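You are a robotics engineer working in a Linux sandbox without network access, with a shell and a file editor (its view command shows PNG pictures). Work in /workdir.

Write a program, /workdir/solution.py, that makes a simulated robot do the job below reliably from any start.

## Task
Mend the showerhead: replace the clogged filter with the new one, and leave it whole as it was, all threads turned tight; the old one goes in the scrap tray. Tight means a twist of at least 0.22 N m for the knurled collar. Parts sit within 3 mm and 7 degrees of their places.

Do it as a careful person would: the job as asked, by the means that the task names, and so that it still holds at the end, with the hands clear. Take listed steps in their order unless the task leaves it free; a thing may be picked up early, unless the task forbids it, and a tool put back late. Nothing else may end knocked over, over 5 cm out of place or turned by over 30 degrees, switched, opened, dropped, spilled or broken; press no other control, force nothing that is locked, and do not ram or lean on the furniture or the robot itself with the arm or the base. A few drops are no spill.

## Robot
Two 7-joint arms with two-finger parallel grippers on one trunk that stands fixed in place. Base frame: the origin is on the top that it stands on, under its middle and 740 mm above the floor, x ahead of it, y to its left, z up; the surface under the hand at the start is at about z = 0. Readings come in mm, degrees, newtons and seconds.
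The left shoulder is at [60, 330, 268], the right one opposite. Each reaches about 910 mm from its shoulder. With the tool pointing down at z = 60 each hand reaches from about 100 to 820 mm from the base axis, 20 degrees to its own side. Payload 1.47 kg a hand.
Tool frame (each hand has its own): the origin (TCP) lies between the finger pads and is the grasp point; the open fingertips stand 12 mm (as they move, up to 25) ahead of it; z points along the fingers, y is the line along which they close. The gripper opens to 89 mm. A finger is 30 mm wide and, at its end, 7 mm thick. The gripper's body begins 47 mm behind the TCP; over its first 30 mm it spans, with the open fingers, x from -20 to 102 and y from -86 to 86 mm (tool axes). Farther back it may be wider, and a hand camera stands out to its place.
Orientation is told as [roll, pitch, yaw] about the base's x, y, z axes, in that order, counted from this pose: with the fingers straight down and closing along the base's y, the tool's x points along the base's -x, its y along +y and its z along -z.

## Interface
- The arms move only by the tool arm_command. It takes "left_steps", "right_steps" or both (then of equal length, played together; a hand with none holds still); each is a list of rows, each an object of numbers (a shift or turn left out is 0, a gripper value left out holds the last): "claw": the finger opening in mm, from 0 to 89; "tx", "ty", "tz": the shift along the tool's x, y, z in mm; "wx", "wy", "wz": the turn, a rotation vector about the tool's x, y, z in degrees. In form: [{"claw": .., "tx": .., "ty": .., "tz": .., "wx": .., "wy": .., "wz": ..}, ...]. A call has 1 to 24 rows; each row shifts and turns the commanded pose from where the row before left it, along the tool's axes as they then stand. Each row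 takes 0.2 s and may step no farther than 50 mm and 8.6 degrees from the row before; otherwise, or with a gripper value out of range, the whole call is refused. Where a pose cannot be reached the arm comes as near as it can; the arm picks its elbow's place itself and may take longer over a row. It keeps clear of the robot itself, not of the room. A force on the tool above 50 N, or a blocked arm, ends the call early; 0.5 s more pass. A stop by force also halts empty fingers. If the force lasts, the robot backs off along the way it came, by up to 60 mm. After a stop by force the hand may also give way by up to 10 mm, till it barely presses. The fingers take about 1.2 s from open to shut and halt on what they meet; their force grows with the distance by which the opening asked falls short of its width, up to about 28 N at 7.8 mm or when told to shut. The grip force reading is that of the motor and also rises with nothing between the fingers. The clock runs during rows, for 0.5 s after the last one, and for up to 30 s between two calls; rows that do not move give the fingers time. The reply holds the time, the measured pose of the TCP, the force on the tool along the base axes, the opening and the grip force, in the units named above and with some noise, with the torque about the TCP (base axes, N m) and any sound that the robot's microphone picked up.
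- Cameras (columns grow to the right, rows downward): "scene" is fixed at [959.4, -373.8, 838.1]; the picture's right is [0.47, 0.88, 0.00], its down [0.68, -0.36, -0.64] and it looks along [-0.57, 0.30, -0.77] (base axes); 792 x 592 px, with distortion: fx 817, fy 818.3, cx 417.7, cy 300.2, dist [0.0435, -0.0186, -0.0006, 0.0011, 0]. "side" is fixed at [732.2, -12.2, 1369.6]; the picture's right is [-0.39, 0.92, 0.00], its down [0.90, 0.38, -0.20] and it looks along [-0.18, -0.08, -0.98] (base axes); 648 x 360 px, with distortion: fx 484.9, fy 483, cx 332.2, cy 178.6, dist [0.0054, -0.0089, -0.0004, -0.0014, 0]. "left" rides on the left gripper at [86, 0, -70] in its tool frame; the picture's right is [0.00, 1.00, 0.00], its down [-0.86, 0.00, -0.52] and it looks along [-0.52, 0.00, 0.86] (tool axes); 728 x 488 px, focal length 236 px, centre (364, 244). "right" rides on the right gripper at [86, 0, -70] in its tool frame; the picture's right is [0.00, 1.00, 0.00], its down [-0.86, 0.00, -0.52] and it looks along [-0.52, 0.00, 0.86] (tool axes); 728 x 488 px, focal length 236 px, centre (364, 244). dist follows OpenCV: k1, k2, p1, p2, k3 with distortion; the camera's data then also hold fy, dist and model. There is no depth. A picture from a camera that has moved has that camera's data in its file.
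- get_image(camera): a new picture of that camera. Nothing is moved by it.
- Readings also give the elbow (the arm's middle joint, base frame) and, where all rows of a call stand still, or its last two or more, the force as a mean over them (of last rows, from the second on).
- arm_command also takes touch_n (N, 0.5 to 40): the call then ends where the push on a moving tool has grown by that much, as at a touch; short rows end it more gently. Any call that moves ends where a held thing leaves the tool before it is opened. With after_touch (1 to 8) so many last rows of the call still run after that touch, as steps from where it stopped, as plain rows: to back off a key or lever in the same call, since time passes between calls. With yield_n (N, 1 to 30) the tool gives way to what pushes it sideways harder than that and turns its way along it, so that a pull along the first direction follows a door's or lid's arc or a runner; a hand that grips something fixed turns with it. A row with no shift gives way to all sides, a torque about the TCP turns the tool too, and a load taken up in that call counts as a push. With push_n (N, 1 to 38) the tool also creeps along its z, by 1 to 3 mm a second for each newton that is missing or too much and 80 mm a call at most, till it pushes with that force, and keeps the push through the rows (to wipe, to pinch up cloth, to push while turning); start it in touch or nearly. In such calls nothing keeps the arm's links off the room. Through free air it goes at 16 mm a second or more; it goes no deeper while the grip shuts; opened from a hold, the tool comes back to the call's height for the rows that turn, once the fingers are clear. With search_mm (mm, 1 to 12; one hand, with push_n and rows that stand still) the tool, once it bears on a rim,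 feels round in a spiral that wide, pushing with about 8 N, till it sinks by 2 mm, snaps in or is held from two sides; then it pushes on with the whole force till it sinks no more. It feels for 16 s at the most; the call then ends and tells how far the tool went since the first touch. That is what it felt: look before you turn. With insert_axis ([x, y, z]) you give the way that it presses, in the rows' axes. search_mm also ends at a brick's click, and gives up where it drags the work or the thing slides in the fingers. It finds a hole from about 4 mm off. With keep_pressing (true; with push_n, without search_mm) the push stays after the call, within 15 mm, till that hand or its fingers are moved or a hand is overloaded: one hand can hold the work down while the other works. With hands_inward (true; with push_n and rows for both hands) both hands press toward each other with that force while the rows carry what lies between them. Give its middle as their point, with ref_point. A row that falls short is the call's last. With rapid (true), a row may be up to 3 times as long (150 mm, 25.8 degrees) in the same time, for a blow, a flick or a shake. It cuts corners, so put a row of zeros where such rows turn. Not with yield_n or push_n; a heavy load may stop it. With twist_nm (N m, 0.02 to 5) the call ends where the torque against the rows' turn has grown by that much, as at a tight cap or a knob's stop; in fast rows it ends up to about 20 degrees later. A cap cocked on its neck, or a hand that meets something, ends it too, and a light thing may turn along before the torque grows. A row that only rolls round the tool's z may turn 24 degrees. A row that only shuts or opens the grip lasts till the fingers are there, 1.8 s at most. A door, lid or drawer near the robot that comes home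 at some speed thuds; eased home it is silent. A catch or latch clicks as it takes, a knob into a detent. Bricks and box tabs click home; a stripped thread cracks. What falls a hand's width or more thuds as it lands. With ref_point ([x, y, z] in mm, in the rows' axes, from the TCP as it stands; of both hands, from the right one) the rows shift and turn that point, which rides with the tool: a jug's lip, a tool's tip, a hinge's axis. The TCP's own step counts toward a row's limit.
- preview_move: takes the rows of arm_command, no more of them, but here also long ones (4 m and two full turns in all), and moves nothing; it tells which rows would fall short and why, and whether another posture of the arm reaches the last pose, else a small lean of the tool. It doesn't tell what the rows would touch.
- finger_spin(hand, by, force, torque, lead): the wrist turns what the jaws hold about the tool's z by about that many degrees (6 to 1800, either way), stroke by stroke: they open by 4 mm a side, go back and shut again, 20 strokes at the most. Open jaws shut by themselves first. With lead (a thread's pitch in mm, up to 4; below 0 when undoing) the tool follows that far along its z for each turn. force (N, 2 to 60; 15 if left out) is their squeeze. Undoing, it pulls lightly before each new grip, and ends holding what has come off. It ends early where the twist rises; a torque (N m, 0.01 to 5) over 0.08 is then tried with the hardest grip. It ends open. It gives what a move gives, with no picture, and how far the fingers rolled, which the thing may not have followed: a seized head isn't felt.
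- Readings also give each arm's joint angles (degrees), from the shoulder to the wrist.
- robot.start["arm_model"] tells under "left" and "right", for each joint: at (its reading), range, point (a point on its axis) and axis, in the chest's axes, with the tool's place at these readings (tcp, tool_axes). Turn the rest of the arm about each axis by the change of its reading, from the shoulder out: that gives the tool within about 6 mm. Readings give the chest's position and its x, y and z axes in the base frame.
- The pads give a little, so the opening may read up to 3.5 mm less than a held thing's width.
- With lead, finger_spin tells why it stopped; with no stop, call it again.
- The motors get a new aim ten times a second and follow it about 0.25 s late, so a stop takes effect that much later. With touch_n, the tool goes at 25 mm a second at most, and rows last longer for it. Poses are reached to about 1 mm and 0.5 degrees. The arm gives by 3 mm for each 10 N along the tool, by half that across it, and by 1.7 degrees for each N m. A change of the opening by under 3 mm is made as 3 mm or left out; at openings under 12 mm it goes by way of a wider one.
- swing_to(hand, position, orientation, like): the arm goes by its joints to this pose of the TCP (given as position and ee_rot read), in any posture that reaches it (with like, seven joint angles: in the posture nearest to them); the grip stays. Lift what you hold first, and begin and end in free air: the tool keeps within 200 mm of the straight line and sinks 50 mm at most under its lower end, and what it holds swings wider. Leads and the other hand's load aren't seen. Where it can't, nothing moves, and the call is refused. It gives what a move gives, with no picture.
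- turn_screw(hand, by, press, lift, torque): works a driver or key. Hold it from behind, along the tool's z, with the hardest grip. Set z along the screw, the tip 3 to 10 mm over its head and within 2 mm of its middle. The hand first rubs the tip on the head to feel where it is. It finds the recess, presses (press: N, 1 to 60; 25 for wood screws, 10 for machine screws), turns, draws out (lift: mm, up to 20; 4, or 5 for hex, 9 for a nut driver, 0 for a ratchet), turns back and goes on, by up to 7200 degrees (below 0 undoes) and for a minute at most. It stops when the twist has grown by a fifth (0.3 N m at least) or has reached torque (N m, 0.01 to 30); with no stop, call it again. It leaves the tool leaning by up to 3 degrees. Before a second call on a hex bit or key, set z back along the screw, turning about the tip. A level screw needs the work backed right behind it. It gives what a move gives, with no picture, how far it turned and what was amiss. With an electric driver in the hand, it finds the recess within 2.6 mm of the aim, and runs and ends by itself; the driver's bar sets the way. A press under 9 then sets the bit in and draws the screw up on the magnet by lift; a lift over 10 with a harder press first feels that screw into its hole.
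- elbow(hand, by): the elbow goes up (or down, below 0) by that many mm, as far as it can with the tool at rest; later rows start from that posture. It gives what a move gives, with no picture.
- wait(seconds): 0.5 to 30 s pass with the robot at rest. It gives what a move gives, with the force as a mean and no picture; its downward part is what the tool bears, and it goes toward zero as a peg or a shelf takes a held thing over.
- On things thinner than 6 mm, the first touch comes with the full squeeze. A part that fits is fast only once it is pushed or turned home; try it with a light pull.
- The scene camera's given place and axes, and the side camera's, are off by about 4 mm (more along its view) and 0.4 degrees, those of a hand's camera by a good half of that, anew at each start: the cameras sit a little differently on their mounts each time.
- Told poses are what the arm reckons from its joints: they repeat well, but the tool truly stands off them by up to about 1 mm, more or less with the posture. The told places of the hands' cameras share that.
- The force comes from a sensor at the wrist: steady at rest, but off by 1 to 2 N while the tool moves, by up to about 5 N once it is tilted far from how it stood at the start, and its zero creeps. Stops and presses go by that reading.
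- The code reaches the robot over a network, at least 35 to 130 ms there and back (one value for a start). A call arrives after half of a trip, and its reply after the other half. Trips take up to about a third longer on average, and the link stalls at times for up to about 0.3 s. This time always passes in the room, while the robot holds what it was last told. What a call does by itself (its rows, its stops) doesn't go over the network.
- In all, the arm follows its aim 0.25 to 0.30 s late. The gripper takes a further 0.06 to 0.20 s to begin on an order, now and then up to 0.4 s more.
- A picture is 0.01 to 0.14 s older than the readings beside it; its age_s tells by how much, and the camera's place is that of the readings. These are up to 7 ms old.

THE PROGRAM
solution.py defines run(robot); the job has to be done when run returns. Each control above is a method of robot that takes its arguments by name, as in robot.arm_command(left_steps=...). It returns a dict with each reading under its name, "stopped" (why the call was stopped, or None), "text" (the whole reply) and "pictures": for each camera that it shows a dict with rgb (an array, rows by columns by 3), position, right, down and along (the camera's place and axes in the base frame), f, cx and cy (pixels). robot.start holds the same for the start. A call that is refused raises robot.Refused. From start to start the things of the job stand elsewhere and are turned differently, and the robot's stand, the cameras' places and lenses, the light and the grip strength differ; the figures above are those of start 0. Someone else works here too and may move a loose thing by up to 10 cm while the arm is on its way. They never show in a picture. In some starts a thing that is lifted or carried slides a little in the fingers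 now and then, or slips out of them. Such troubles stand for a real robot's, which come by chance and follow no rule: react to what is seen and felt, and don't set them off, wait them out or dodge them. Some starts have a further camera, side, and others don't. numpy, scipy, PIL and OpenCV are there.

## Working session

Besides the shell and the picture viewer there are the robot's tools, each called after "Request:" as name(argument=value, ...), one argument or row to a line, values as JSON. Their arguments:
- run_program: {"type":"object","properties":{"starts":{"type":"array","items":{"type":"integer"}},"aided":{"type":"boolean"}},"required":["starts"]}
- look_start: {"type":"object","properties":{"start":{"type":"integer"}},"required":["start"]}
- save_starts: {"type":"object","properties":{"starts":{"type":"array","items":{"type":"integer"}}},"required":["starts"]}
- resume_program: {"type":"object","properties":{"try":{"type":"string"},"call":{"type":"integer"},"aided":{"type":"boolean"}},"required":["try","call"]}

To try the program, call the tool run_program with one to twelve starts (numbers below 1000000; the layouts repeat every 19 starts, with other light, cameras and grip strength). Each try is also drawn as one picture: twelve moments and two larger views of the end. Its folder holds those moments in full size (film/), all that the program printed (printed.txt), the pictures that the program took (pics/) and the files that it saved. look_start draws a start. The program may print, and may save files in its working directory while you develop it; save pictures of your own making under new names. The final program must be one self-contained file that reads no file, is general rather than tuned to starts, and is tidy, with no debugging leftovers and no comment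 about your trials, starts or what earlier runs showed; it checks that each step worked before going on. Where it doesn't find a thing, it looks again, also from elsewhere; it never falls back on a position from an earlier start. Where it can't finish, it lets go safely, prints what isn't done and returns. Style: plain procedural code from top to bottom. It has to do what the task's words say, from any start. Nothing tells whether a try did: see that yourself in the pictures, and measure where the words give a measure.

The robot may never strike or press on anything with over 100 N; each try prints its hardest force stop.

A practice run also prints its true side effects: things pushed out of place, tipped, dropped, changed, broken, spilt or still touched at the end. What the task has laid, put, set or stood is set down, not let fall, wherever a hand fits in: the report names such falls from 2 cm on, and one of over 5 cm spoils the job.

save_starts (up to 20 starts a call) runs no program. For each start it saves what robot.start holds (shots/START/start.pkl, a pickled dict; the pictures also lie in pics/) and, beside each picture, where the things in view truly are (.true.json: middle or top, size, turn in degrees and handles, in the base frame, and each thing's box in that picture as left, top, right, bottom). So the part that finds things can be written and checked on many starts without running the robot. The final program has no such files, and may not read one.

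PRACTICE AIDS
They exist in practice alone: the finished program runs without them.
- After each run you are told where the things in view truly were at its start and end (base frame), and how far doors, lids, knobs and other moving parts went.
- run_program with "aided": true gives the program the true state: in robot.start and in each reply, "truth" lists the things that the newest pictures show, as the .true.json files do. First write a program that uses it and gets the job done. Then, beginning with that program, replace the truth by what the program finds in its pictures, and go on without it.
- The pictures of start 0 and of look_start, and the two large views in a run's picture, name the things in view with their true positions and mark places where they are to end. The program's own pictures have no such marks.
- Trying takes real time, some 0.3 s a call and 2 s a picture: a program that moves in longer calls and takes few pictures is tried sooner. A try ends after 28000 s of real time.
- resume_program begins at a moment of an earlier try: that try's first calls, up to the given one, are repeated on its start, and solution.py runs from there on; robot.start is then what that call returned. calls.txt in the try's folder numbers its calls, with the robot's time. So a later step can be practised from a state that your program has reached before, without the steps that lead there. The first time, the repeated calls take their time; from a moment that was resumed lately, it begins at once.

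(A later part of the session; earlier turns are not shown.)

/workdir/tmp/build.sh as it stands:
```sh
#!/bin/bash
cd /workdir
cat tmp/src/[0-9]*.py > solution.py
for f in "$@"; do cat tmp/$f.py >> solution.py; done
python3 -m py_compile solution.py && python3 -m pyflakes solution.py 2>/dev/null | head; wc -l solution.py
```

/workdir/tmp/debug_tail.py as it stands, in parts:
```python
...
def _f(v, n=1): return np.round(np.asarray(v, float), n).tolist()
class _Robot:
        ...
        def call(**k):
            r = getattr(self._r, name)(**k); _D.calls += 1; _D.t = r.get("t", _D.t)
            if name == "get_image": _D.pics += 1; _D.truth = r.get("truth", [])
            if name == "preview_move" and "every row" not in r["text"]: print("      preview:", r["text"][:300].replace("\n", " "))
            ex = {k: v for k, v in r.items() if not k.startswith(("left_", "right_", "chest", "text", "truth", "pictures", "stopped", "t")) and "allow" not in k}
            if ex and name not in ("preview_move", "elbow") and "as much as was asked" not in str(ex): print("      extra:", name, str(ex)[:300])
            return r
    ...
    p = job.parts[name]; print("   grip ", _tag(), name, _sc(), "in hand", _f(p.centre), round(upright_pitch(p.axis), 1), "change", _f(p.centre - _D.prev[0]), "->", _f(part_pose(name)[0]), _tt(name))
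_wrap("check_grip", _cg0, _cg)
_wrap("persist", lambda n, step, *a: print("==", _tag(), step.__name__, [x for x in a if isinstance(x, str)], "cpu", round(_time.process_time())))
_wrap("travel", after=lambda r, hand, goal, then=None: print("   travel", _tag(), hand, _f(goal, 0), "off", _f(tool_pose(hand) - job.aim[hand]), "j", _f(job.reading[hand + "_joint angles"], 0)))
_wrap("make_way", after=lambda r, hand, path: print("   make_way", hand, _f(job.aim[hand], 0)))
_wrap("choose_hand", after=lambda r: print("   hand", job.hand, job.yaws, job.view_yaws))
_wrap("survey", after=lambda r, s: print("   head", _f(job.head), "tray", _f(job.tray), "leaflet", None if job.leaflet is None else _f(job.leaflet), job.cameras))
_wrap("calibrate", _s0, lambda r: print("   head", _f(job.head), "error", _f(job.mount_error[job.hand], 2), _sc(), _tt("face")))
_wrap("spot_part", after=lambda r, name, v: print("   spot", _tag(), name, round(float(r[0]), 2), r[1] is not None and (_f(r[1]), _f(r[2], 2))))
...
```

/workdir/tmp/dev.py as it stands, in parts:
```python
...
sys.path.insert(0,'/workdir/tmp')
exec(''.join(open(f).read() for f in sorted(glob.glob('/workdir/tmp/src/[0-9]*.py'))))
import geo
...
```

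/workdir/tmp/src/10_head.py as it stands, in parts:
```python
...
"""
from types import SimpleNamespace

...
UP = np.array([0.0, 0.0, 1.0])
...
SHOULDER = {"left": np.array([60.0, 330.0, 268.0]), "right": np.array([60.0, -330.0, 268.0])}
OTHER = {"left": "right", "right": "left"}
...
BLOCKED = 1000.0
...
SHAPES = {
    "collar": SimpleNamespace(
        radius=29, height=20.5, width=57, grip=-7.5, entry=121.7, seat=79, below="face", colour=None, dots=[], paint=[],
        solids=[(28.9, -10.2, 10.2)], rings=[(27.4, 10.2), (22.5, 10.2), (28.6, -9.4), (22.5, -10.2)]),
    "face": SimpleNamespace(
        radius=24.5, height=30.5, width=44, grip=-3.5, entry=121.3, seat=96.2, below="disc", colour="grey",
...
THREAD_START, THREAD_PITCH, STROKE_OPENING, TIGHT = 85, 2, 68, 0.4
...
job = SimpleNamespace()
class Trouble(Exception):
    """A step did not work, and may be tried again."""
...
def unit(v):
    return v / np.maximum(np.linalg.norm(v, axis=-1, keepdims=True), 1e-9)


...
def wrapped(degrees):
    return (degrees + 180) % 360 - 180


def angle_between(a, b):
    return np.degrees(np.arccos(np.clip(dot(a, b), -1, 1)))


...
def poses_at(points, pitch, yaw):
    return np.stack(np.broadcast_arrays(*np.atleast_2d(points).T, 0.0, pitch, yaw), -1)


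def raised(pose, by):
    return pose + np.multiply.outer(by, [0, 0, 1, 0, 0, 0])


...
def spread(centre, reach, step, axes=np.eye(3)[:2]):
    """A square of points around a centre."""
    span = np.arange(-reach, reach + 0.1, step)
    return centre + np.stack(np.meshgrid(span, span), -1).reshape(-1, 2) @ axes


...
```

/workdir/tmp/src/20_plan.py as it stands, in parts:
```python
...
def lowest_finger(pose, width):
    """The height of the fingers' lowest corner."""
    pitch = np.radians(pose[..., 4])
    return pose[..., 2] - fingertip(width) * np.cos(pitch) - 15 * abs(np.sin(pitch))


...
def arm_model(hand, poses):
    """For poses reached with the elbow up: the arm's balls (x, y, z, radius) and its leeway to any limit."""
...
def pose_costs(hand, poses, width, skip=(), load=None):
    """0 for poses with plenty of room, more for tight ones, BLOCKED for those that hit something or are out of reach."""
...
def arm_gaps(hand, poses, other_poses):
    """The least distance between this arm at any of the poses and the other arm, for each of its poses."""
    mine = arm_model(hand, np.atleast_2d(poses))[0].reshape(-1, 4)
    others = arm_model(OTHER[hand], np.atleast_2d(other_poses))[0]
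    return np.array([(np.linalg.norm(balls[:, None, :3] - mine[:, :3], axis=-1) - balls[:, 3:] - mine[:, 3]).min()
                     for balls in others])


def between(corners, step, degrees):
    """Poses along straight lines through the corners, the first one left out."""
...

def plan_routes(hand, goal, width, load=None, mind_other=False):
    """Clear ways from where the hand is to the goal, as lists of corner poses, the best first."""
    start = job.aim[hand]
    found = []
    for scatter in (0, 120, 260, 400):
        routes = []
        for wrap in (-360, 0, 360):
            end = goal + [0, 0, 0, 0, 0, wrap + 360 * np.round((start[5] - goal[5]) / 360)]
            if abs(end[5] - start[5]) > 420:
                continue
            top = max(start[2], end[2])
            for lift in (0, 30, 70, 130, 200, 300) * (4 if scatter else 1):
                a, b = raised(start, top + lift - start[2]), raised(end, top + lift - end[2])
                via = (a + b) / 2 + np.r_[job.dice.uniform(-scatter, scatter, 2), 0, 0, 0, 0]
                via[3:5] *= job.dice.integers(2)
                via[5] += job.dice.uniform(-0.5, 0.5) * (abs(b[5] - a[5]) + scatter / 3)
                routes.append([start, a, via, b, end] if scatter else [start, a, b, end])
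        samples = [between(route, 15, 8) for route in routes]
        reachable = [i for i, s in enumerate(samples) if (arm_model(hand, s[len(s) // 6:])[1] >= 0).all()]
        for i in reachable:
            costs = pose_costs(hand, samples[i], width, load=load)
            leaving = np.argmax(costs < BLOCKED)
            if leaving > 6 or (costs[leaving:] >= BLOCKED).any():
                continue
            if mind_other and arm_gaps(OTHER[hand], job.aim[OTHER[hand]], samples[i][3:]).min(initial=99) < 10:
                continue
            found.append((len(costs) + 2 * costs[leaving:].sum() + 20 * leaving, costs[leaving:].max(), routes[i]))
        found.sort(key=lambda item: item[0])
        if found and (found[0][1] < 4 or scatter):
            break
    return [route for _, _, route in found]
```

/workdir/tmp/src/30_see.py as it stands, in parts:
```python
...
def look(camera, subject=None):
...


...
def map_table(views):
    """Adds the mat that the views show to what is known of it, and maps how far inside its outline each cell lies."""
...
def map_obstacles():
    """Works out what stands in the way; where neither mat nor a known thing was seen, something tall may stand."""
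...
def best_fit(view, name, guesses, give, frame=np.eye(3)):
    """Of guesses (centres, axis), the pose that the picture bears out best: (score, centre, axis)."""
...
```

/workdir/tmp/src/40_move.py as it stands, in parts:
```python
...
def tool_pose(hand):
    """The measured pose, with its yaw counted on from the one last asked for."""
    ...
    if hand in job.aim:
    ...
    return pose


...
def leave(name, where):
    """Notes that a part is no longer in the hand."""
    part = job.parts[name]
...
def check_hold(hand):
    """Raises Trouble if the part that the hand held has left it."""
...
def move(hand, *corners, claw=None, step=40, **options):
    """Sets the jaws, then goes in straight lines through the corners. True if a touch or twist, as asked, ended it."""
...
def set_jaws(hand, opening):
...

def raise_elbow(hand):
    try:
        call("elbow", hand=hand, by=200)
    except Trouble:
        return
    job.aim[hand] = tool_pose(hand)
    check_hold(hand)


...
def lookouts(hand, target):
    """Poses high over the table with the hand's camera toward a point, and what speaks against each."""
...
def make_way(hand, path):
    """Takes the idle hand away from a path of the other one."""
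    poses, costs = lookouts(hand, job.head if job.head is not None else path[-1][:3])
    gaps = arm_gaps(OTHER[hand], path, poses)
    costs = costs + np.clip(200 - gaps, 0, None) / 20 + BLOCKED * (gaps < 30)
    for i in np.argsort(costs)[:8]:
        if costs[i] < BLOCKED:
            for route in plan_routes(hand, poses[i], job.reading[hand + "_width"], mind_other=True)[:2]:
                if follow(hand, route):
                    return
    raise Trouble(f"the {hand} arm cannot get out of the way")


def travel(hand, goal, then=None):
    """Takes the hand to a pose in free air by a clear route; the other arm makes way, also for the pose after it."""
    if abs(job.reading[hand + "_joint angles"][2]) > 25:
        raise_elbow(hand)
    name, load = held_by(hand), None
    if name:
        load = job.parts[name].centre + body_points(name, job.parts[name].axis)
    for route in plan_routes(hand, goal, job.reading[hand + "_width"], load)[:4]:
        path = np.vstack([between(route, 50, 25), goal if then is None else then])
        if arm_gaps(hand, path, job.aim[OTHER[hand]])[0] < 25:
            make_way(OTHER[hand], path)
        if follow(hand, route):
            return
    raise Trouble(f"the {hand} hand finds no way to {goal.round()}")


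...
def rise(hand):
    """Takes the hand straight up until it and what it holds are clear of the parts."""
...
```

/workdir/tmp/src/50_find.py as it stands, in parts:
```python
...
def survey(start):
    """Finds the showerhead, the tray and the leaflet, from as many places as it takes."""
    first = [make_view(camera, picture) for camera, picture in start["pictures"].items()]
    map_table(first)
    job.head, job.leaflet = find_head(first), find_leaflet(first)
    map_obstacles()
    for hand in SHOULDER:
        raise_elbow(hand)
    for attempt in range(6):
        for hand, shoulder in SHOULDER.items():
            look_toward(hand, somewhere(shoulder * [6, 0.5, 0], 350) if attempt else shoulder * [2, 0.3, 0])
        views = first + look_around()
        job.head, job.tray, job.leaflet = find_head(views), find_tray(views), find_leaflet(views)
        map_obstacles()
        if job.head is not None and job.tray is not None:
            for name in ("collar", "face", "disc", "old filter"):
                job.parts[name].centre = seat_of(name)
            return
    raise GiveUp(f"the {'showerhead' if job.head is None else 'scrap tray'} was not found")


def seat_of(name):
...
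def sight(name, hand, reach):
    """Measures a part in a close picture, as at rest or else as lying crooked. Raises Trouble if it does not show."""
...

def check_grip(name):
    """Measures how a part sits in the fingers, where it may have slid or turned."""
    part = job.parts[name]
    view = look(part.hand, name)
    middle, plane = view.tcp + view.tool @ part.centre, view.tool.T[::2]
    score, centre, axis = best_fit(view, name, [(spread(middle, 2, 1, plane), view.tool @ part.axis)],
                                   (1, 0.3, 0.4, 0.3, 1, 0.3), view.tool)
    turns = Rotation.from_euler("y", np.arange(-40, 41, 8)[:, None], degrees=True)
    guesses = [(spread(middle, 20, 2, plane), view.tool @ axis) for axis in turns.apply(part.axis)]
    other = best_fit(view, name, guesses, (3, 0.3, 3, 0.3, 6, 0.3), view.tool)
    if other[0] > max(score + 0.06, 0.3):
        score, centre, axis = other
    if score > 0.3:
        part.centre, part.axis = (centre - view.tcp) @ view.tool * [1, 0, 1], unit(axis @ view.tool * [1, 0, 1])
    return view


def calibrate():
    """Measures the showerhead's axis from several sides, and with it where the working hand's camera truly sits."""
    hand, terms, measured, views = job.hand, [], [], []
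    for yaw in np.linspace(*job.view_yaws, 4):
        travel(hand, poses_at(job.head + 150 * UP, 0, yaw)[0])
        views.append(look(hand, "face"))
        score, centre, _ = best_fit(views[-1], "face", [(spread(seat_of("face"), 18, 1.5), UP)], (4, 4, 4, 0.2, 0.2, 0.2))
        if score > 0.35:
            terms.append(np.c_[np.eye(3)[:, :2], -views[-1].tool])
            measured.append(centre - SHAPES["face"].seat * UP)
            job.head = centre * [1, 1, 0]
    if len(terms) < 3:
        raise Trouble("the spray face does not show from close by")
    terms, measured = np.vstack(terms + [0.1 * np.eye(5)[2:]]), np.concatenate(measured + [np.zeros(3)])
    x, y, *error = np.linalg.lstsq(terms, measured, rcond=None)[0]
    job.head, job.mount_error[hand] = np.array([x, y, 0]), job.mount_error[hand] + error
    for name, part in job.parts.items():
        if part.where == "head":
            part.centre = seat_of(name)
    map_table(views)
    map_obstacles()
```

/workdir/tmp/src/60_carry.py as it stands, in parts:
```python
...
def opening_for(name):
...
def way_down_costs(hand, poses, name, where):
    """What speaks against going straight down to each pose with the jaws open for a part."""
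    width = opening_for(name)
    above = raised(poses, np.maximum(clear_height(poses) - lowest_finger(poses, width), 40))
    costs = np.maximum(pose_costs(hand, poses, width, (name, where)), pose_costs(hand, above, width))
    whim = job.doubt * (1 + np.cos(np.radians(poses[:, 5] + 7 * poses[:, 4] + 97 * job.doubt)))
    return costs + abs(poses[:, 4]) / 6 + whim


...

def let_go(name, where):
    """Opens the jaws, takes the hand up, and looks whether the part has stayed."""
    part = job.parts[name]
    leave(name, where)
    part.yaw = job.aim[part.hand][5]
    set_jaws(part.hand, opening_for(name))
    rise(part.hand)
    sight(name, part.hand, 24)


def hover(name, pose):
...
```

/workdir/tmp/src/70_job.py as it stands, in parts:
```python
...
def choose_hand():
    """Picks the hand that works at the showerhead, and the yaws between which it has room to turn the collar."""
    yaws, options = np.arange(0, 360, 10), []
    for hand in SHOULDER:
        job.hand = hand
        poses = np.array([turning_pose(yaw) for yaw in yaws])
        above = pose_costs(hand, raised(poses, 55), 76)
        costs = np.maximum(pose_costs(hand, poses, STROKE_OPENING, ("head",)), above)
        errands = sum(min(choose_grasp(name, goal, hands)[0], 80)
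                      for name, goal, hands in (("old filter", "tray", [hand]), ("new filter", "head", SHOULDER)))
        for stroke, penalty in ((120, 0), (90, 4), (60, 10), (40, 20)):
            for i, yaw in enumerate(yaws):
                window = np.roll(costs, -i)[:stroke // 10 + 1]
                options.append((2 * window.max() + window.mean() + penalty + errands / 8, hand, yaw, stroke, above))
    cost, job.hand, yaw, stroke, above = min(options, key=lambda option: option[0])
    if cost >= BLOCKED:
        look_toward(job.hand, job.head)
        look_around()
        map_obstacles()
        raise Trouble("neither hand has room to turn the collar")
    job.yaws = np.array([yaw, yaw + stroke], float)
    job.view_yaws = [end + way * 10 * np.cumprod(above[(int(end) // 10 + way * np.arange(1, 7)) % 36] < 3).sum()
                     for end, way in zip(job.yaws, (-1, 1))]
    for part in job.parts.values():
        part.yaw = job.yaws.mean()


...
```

View /workdir/tmp/a.png

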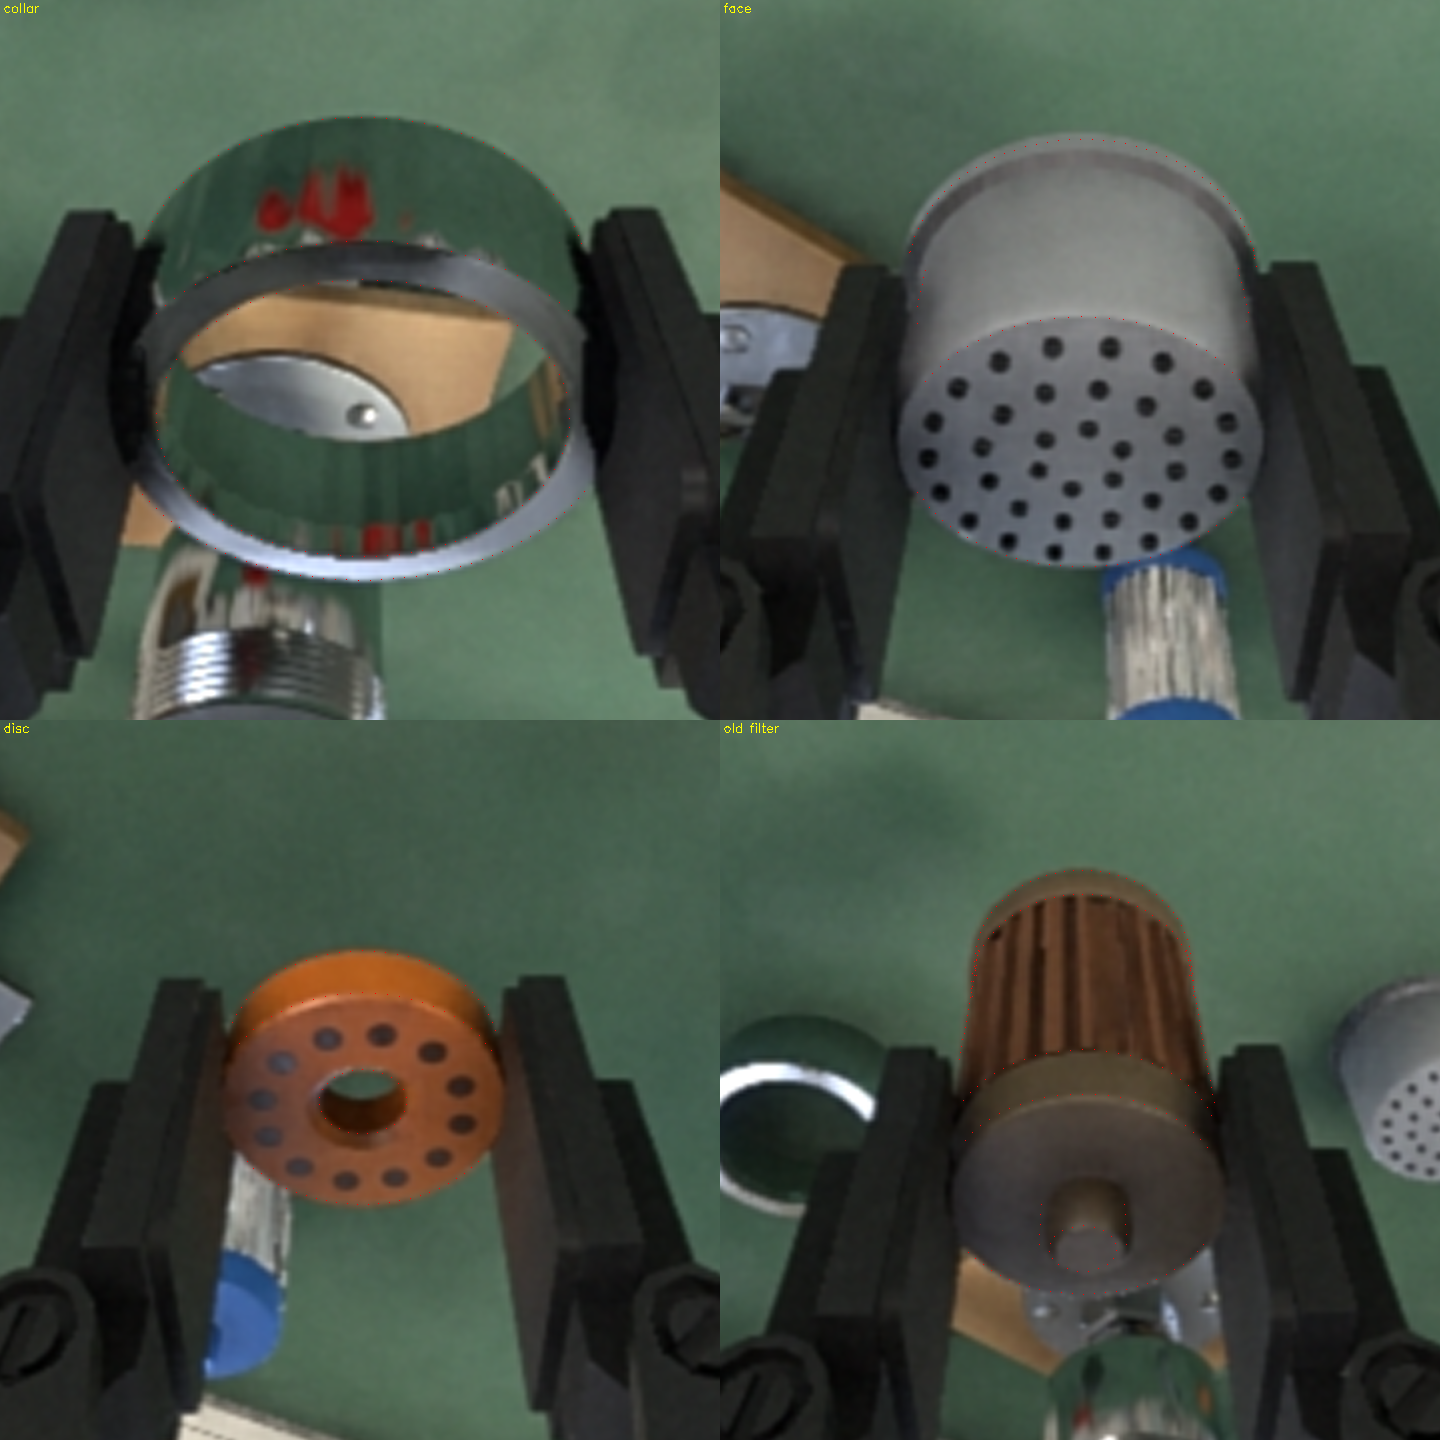

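```bash
cd /workdir; cat > tmp/ed.py <<'EOF'
H,P,S,M,F,C,J=['/workdir/tmp/src/'+n+'.py' for n in ('10_head','20_plan','30_see','40_move','50_find','60_carry','70_job')]
DBG='/workdir/tmp/debug_tail.py'
def sub(f,a,b):
    s=open(f).read(); assert s.count(a)>=1,(f,a); assert s.count(a)==1,('many',f,a); open(f,'w').write(s.replace(a,b))
def func(f,name,text):
    s=open(f).read(); i=s.index('def '+name+'('); j=s.find('\n\n\n',i); j=len(s.rstrip('\n')) if j<0 else j
    open(f,'w').write(s[:i]+text.strip('\n')+s[j:])
EOF
python3 - <<'EOF'
exec(open('/workdir/tmp/ed.py').read())
func(P,'plan_routes','''
def plan_routes(hand, goal, width, load=None, mind_other=False):
    """Clear ways from where the hand is to the goal, as lists of corner poses, the best first."""
    start, found = job.aim[hand], []
    turns = [t for t in wrapped(goal[5] - start[5]) + np.array([-360, 0, 360]) if abs(t) < 420]
    for scatter in (0, 120, 260, 400):
        for turning, lift, shape in product(turns, (0, 30, 70, 130, 200, 300), range(4)):
            end, top = np.r_[goal[:5], start[5] + turning], max(start[2], goal[2]) + lift
            a, b = raised(start, top - start[2]), raised(end, top - end[2])
            via = (a + b) / 2
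            if scatter:
                via += job.dice.uniform(-1, 1, 6) * [scatter, scatter, 0, 0, 0, (abs(turning) + scatter / 3) / 2]
                via[3:5] *= job.dice.integers(2)
            route = [start, *([a, via, b], [a, via], [via, b], [via])[shape], end]
            poses = between(route, 15, 8)
            if (arm_model(hand, poses[len(poses) // 6:])[1] < 0).any():
                continue
            costs = pose_costs(hand, poses, width, load=load)
            leaving = np.argmax(costs < BLOCKED)
            if leaving > 6 or (costs[leaving:] >= BLOCKED).any():
                continue
            if mind_other and arm_gaps(OTHER[hand], job.aim[OTHER[hand]], poses[3:]).min(initial=99) < 10:
                continue
            found.append((len(costs) + 2 * costs[leaving:].sum() + 20 * leaving, costs[leaving:].max(), route))
        found.sort(key=lambda item: item[0])
        if found and (found[0][1] < 4 or scatter):
            break
    return [route for _, _, route in found]
''')
sub(H,'from types import SimpleNamespace','from itertools import product\nfrom types import SimpleNamespace')
sub(M,'''    if abs(job.reading[hand + "_joint angles"][2]) > 25:
        raise_elbow(hand)
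''','''    raise_elbow(hand)
''')
func(M,'raise_elbow','''
def raise_elbow(hand):
    """Puts the elbow up, where the routes take it to be, if it has strayed."""
    if np.linalg.norm(job.reading[hand + "_elbow"] - arm_model(hand, job.aim[hand][None])[0][0, 2, :3]) > 70:
        call("elbow", hand=hand, by=200)
        job.aim[hand] = tool_pose(hand)
        check_hold(hand)
''')
sub(F,'''    for hand in SHOULDER:
        raise_elbow(hand)
''','')
sub(M,'''    poses, costs = lookouts(hand, job.head if job.head is not None else path[-1][:3])
''','''    raise_elbow(hand)
    poses, costs = lookouts(hand, job.head if job.head is not None else path[-1][:3])
''')
func(F,'check_grip','''
def check_grip(name):
    """Measures how a part sits in the fingers, where it may have slid or turned. Gives the picture."""
    part = job.parts[name]
    view = look(part.hand, name)
    places, firm = spread(view.tcp + view.tool @ part.centre, 20, 2, view.tool.T[::2]), (3, 3, 3, 0.1, 0.1, 0.1)
    score, centre, axis = best_fit(view, name, [(places, view.tool @ part.axis)], firm)
    turned = Rotation.from_euler("y", np.arange(-48, 49, 8)[:, None], degrees=True).apply(part.axis) @ view.tool.T
    other = best_fit(view, name, [(places, axis) for axis in turned], (3, 3, 3, 0.1, 6, 0.1), view.tool)
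    if other[0] > score + 0.05 or other[0] > score and angle_between(other[2], axis) > 3:
        score, centre, axis = other
    if score > 0.3:
        part.centre, part.axis = (centre - view.tcp) @ view.tool, unit(axis @ view.tool * [1, 0, 1])
    return view
''')
func(F,'calibrate','''
def calibrate():
    """Measures the showerhead's axis from several sides, and with it where the working hand's camera truly sits."""
    hand, terms, measured, views = job.hand, [], [], []
    set_jaws(hand, 76)
    for z, yaw in [(160, job.view_yaws[0])] + [(120, yaw) for yaw in np.linspace(*job.view_yaws, 4)]:
        pose = poses_at(job.head + z * UP, 0, yaw)[0]
        if not views:
            travel(hand, pose)
        elif move(hand, raised(pose, job.aim[hand][2] - z), pose, step=10, touch_n=8):
            raise Trouble("the fingers met something at the showerhead")
        views.append(look(hand, "face"))
        guesses = [(spread(seat_of("face"), 18, 1.5), UP)]
        score, centre, _ = best_fit(views[-1], "face", guesses, (4, 4, 4, 0.1, 0.1, 0.1))
        if score < 0.35:
            raise Trouble("the spray face does not show from close by")
        terms.append(np.c_[np.eye(3)[:, :2], -views[-1].tool])
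        measured.append(centre - SHAPES["face"].seat * UP)
        job.head = centre * [1, 1, 0]
    x, y, *error = np.linalg.lstsq(np.vstack(terms[1:]), np.concatenate(measured[1:]), rcond=None)[0]
    job.head, job.mount_error[hand] = np.array([x, y, 0]), job.mount_error[hand] + error
    for name, part in job.parts.items():
        if part.where == "head":
            part.centre = seat_of(name)
    rise(hand)
    map_table(views)
    map_obstacles()
''')
sub(J,'''        above = pose_costs(hand, raised(poses, 55), 76)
        costs = np.maximum(pose_costs(hand, poses, STROKE_OPENING, ("head",)), above)
''','''        above = np.maximum(*(pose_costs(hand, raised(poses, z), 76, ("head",)) for z in (27, 65)))
        costs = np.maximum(pose_costs(hand, poses, STROKE_OPENING, ("head",)), above)
''')
sub(C,'lowest_finger(poses, width), 40))','lowest_finger(poses, width), 75))')
func(C,'let_go','''
def let_go(name, where):
    """Opens the jaws, looks whether the part has stayed, and takes the hand up."""
    part = job.parts[name]
    leave(name, where)
    part.yaw = job.aim[part.hand][5]
    set_jaws(part.hand, opening_for(name))
    sight(name, part.hand, 24)
    rise(part.hand)
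''')
sub(DBG,'''"j", _f(job.reading[hand + "_joint angles"], 0)))''','''"j", _f(job.reading[hand + "_joint angles"], 0), "elb", round(np.linalg.norm(job.reading[hand + "_elbow"] - arm_model(hand, job.aim[hand][None])[0][0, 2, :3]))))''')
sub(DBG,'job.yaws, job.view_yaws','job.yaws, _f(job.view_yaws)')
EOF
tmp/build.sh debug_tail
```

```text
1535 solution.py
```

Request:
run_program(
  starts=[0,2],
  aided=true,
)

```text
start 0: the program ran to its end; ended at 803 s after 411 calls; force stops 0; side effects: none; picture: runs/017_start0/film.png
truly, at the start (base frame, mm): new filter middle [269.0, -78.0, 30.0], turned 75.0 degrees; spray face middle [400.0, -75.0, 96.0], turned 0.0 degrees; knurled collar middle [400.0, -75.0, 79.0], turned 0.0 degrees; scrap tray top [696.0, -2.0, 4.0], turned -7.0 degrees; leaflet middle [284.0, 122.0, 133.0], turned 6.0 degrees
truly, at the end (base frame, mm): new filter middle [399.0, -76.0, 74.0], turned 179.0 degrees; diffuser disc middle [399.0, -76.0, 102.0], turned 2.0 degrees; spray face middle [399.0, -76.0, 96.0], turned 1.0 degrees; knurled collar middle [400.0, -75.0, 79.0], turned 102.0 degrees; clogged filter middle [680.0, -2.0, 34.0], turned 120.0 degrees; scrap tray top [696.0, -2.0, 4.0], turned -7.0 degrees; leaflet middle [284.0, 122.0, 133.0], turned 6.0 degrees
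99.6, -74.1, 94.2, -0.2, -0.3, -289.7] goal [398.6, -75.4, 91.3, 0.0, 0.0, 70.0] F [0.8, 4.0, 1.0] T [-0.03, -0.06, -0.02] w 55.9 
      move [c374 p93 t717] False [399.3, -74.3, 94.1, -0.2, -0.3, -289.7] goal [398.6, -75.4, 91.3, 0.0, 0.0, 70.0] F [1.8, 5.8, 0.5] T [0.12, -0.23, 0.0] w 55.9 
      move [c377 p93 t728] False [399.6, -74.2, 94.7, -0.1, -0.2, -289.8] goal [398.6, -75.4, 91.3, 0.0, 0.0, 70.0] F [3.2, 5.7, 0.5] T [0.03, -0.29, -0.03] w 55.9 
      move [c380 p93 t739] False [399.5, -74.2, 95.2, 0.0, -0.3, -290.1] goal [398.6, -75.4, 91.3, 0.0, 0.0, 70.0] F [3.3, 5.5, 0.5] T [-0.01, -0.04, -0.04] w 55.9 
      move [c383 p93 t749] False [399.3, -74.4, 95.9, 0.0, -0.3, -289.9] goal [398.6, -75.4, 91.3, 0.0, 0.0, 70.0] F [1.8, 5.0, 0.4] T [-0.13, -0.15, 0.01] w 55.9 
      move [c386 p93 t760] False [399.6, -74.1, 96.6, 0.0, -0.2, -289.8] goal [398.6, -75.4, 91.3, 0.0, 0.0, 70.0] F [1.8, 3.6, 0.7] T [0.1, 0.09, -0.03] w 55.9 
Trouble: the right arm was held up: stopped in row 4 (right hand): the torque grew by the amount asked; the commanded pose is now the measured one.
   travel [c394 p93 t774] right [399.0, -75.0, 148.0, 0.0, 0.0, 190.0] off [-0.4, -0.2, -0.3, -0.1, 0.1, 0.4] j [-85.0, 5.0, 122.0, 134.0, -6.0, 48.0, 31.0] elb 22
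      move [c395 p93 t777] False [398.6, -76.0, 92.8, 0.1, 0.1, -169.7] goal [398.6, -75.4, 92.9, 0.0, 0.0, 190.0] F [-1.1, 0.3, 0.6] T [-0.07, -0.16, -0.04] w 67.1 
Trouble: the right arm was held up: stopped in row 4 (right hand): the torque grew by the amount asked; the commanded pose is now the measured one.
   travel [c403 p93 t787] right [399.0, -75.0, 148.0, 0.0, 0.0, 190.0] off [-0.3, -0.2, -0.1, -0.1, 0.1, 0.5] j [-80.0, 6.0, 118.0, 134.0, -7.0, 49.0, 32.0] elb 26
      move [c404 p93 t790] False [398.4, -75.7, 92.0, 0.0, 0.0, -169.6] goal [398.6, -75.4, 92.9, 0.0, 0.0, 190.0] F [-1.2, 0.5, 0.5] T [-0.08, -0.17, -0.03] w 67.1 
Trouble: the right arm was held up: stopped in row 5 (right hand): the torque grew by the amount asked; the commanded pose is now the measured one.
Stopped, as the right arm was held up: stopped in row 5 (right hand): the torque grew by the amount asked; the commanded pose is now the measured one. Not done: tightening the collar; checking the showerhead.
== [c407 p93 t795] get_clear [] cpu 133
   travel [c411 p93 t803] right [310.0, -230.0, 340.0, 0.0, 0.0, 60.0] off [-0.6, -0.6, -0.4, 0.0, -0.1, 0.0] j [-124.0, 46.0, 159.0, 133.0, -15.0, 90.0, 160.0] elb 117
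END [c411 p93 t803] cpu 134

start 2: the program ran to its end; ended at 620 s after 325 calls; force stops 0; side effects: none; picture: runs/017_start2/film.png
truly, at the start (base frame, mm): new filter middle [378.0, -42.0, 30.0], turned 43.0 degrees; spray face middle [500.0, -75.0, 96.0], turned 0.0 degrees; knurled collar middle [500.0, -75.0, 79.0], turned 0.0 degrees; scrap tray top [705.0, -99.0, 4.0], turned 22.0 degrees; leaflet middle [508.0, 167.0, 133.0], turned 7.0 degrees
truly, at the end (base frame, mm): new filter middle [501.0, -76.0, 74.0], turned 45.0 degrees; diffuser disc middle [569.0, -257.0, 5.0], turned -21.0 degrees; spray face middle [500.0, -75.0, 96.0], turned 8.0 degrees; knurled collar middle [500.0, -75.0, 79.0], turned 97.0 degrees; clogged filter middle [705.0, -101.0, 34.0], turned -61.0 degrees; scrap tray top [705.0, -99.0, 4.0], turned 22.0 degrees; leaflet middle [508.0, 167.0, 133.0], turned 7.0 degrees
85 p68 t528] False [499.2, -75.3, 94.7, 0.1, 0.3, -300.2] goal [499.3, -75.7, 91.3, 0.0, 0.0, 60.0] F [-1.8, -0.7, 2.8] T [-0.02, -0.1, 0.04] w 58.0 
      move [c288 p68 t538] False [499.2, -75.7, 94.7, 0.2, 0.0, -300.1] goal [499.3, -75.7, 91.3, 0.0, 0.0, 60.0] F [-0.5, 0.1, 0.2] T [0.01, -0.11, 0.01] w 58.0 
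      move [c291 p68 t548] False [499.1, -75.6, 96.0, 0.3, 0.2, -300.2] goal [499.3, -75.7, 91.3, 0.0, 0.0, 60.0] F [-2.9, -2.1, 3.7] T [0.0, -0.11, 0.03] w 58.0 
      move [c294 p68 t558] False [499.2, -75.2, 95.9, 0.1, 0.0, -300.0] goal [499.3, -75.7, 91.3, 0.0, 0.0, 60.0] F [-0.8, 1.4, 0.2] T [-0.09, -0.32, 0.03] w 58.0 
      move [c297 p68 t568] False [499.3, -75.4, 96.7, 0.0, -0.1, -300.2] goal [499.3, -75.7, 91.3, 0.0, 0.0, 60.0] F [-1.4, -0.2, 2.9] T [0.07, -0.09, 0.03] w 58.0 
      move [c300 p68 t578] False [498.9, -75.6, 96.6, 0.0, 0.0, -299.8] goal [499.3, -75.7, 91.3, 0.0, 0.0, 60.0] F [-0.9, 0.4, 0.2] T [-0.15, -0.18, 0.01] w 58.0 
Trouble: the right arm was held up: stopped in row 5 (right hand): the torque grew by the amount asked; the commanded pose is now the measured one.
   travel [c308 p68 t593] right [499.0, -76.0, 148.0, 0.0, 0.0, 180.0] off [-0.0, -0.0, -0.1, 0.1, -0.1, 0.2] j [28.0, 12.0, 2.0, 115.0, -1.0, 52.0, 30.0] elb 3
      move [c309 p68 t596] False [499.5, -75.4, 92.5, 0.1, -0.2, -179.7] goal [499.3, -75.7, 92.9, 0.0, 0.0, 180.0] F [-0.4, 0.1, -0.4] T [-0.03, -0.07, 0.01] w 67.2 
Trouble: the right arm was held up: stopped in row 4 (right hand): the torque grew by the amount asked; the commanded pose is now the measured one.
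   travel [c317 p68 t606] right [499.0, -76.0, 148.0, 0.0, 0.0, 180.0] off [-0.0, 0.3, 0.2, 0.1, 0.0, 0.2] j [28.0, 12.0, 2.0, 115.0, -1.0, 52.0, 30.0] elb 2
      move [c318 p68 t609] False [499.2, -75.5, 92.4, 0.1, -0.1, -179.7] goal [499.3, -75.7, 92.9, 0.0, 0.0, 180.0] F [-0.6, 0.2, -0.3] T [-0.04, -0.1, 0.0] w 68.3 
Trouble: the right arm was held up: stopped in row 4 (right hand): the torque grew by the amount asked; the commanded pose is now the measured one.
Stopped, as the right arm was held up: stopped in row 4 (right hand): the torque grew by the amount asked; the commanded pose is now the measured one. Not done: tightening the collar; checking the showerhead.
== [c321 p68 t613] get_clear [] cpu 99
   travel [c325 p68 t620] right [410.0, -230.0, 340.0, 0.0, 0.0, 60.0] off [0.9, -0.8, 0.1, -0.1, -0.1, 0.4] j [15.0, -22.0, 1.0, 120.0, 0.0, 82.0, 135.0] elb 2
END [c325 p68 t620] cpu 99
```

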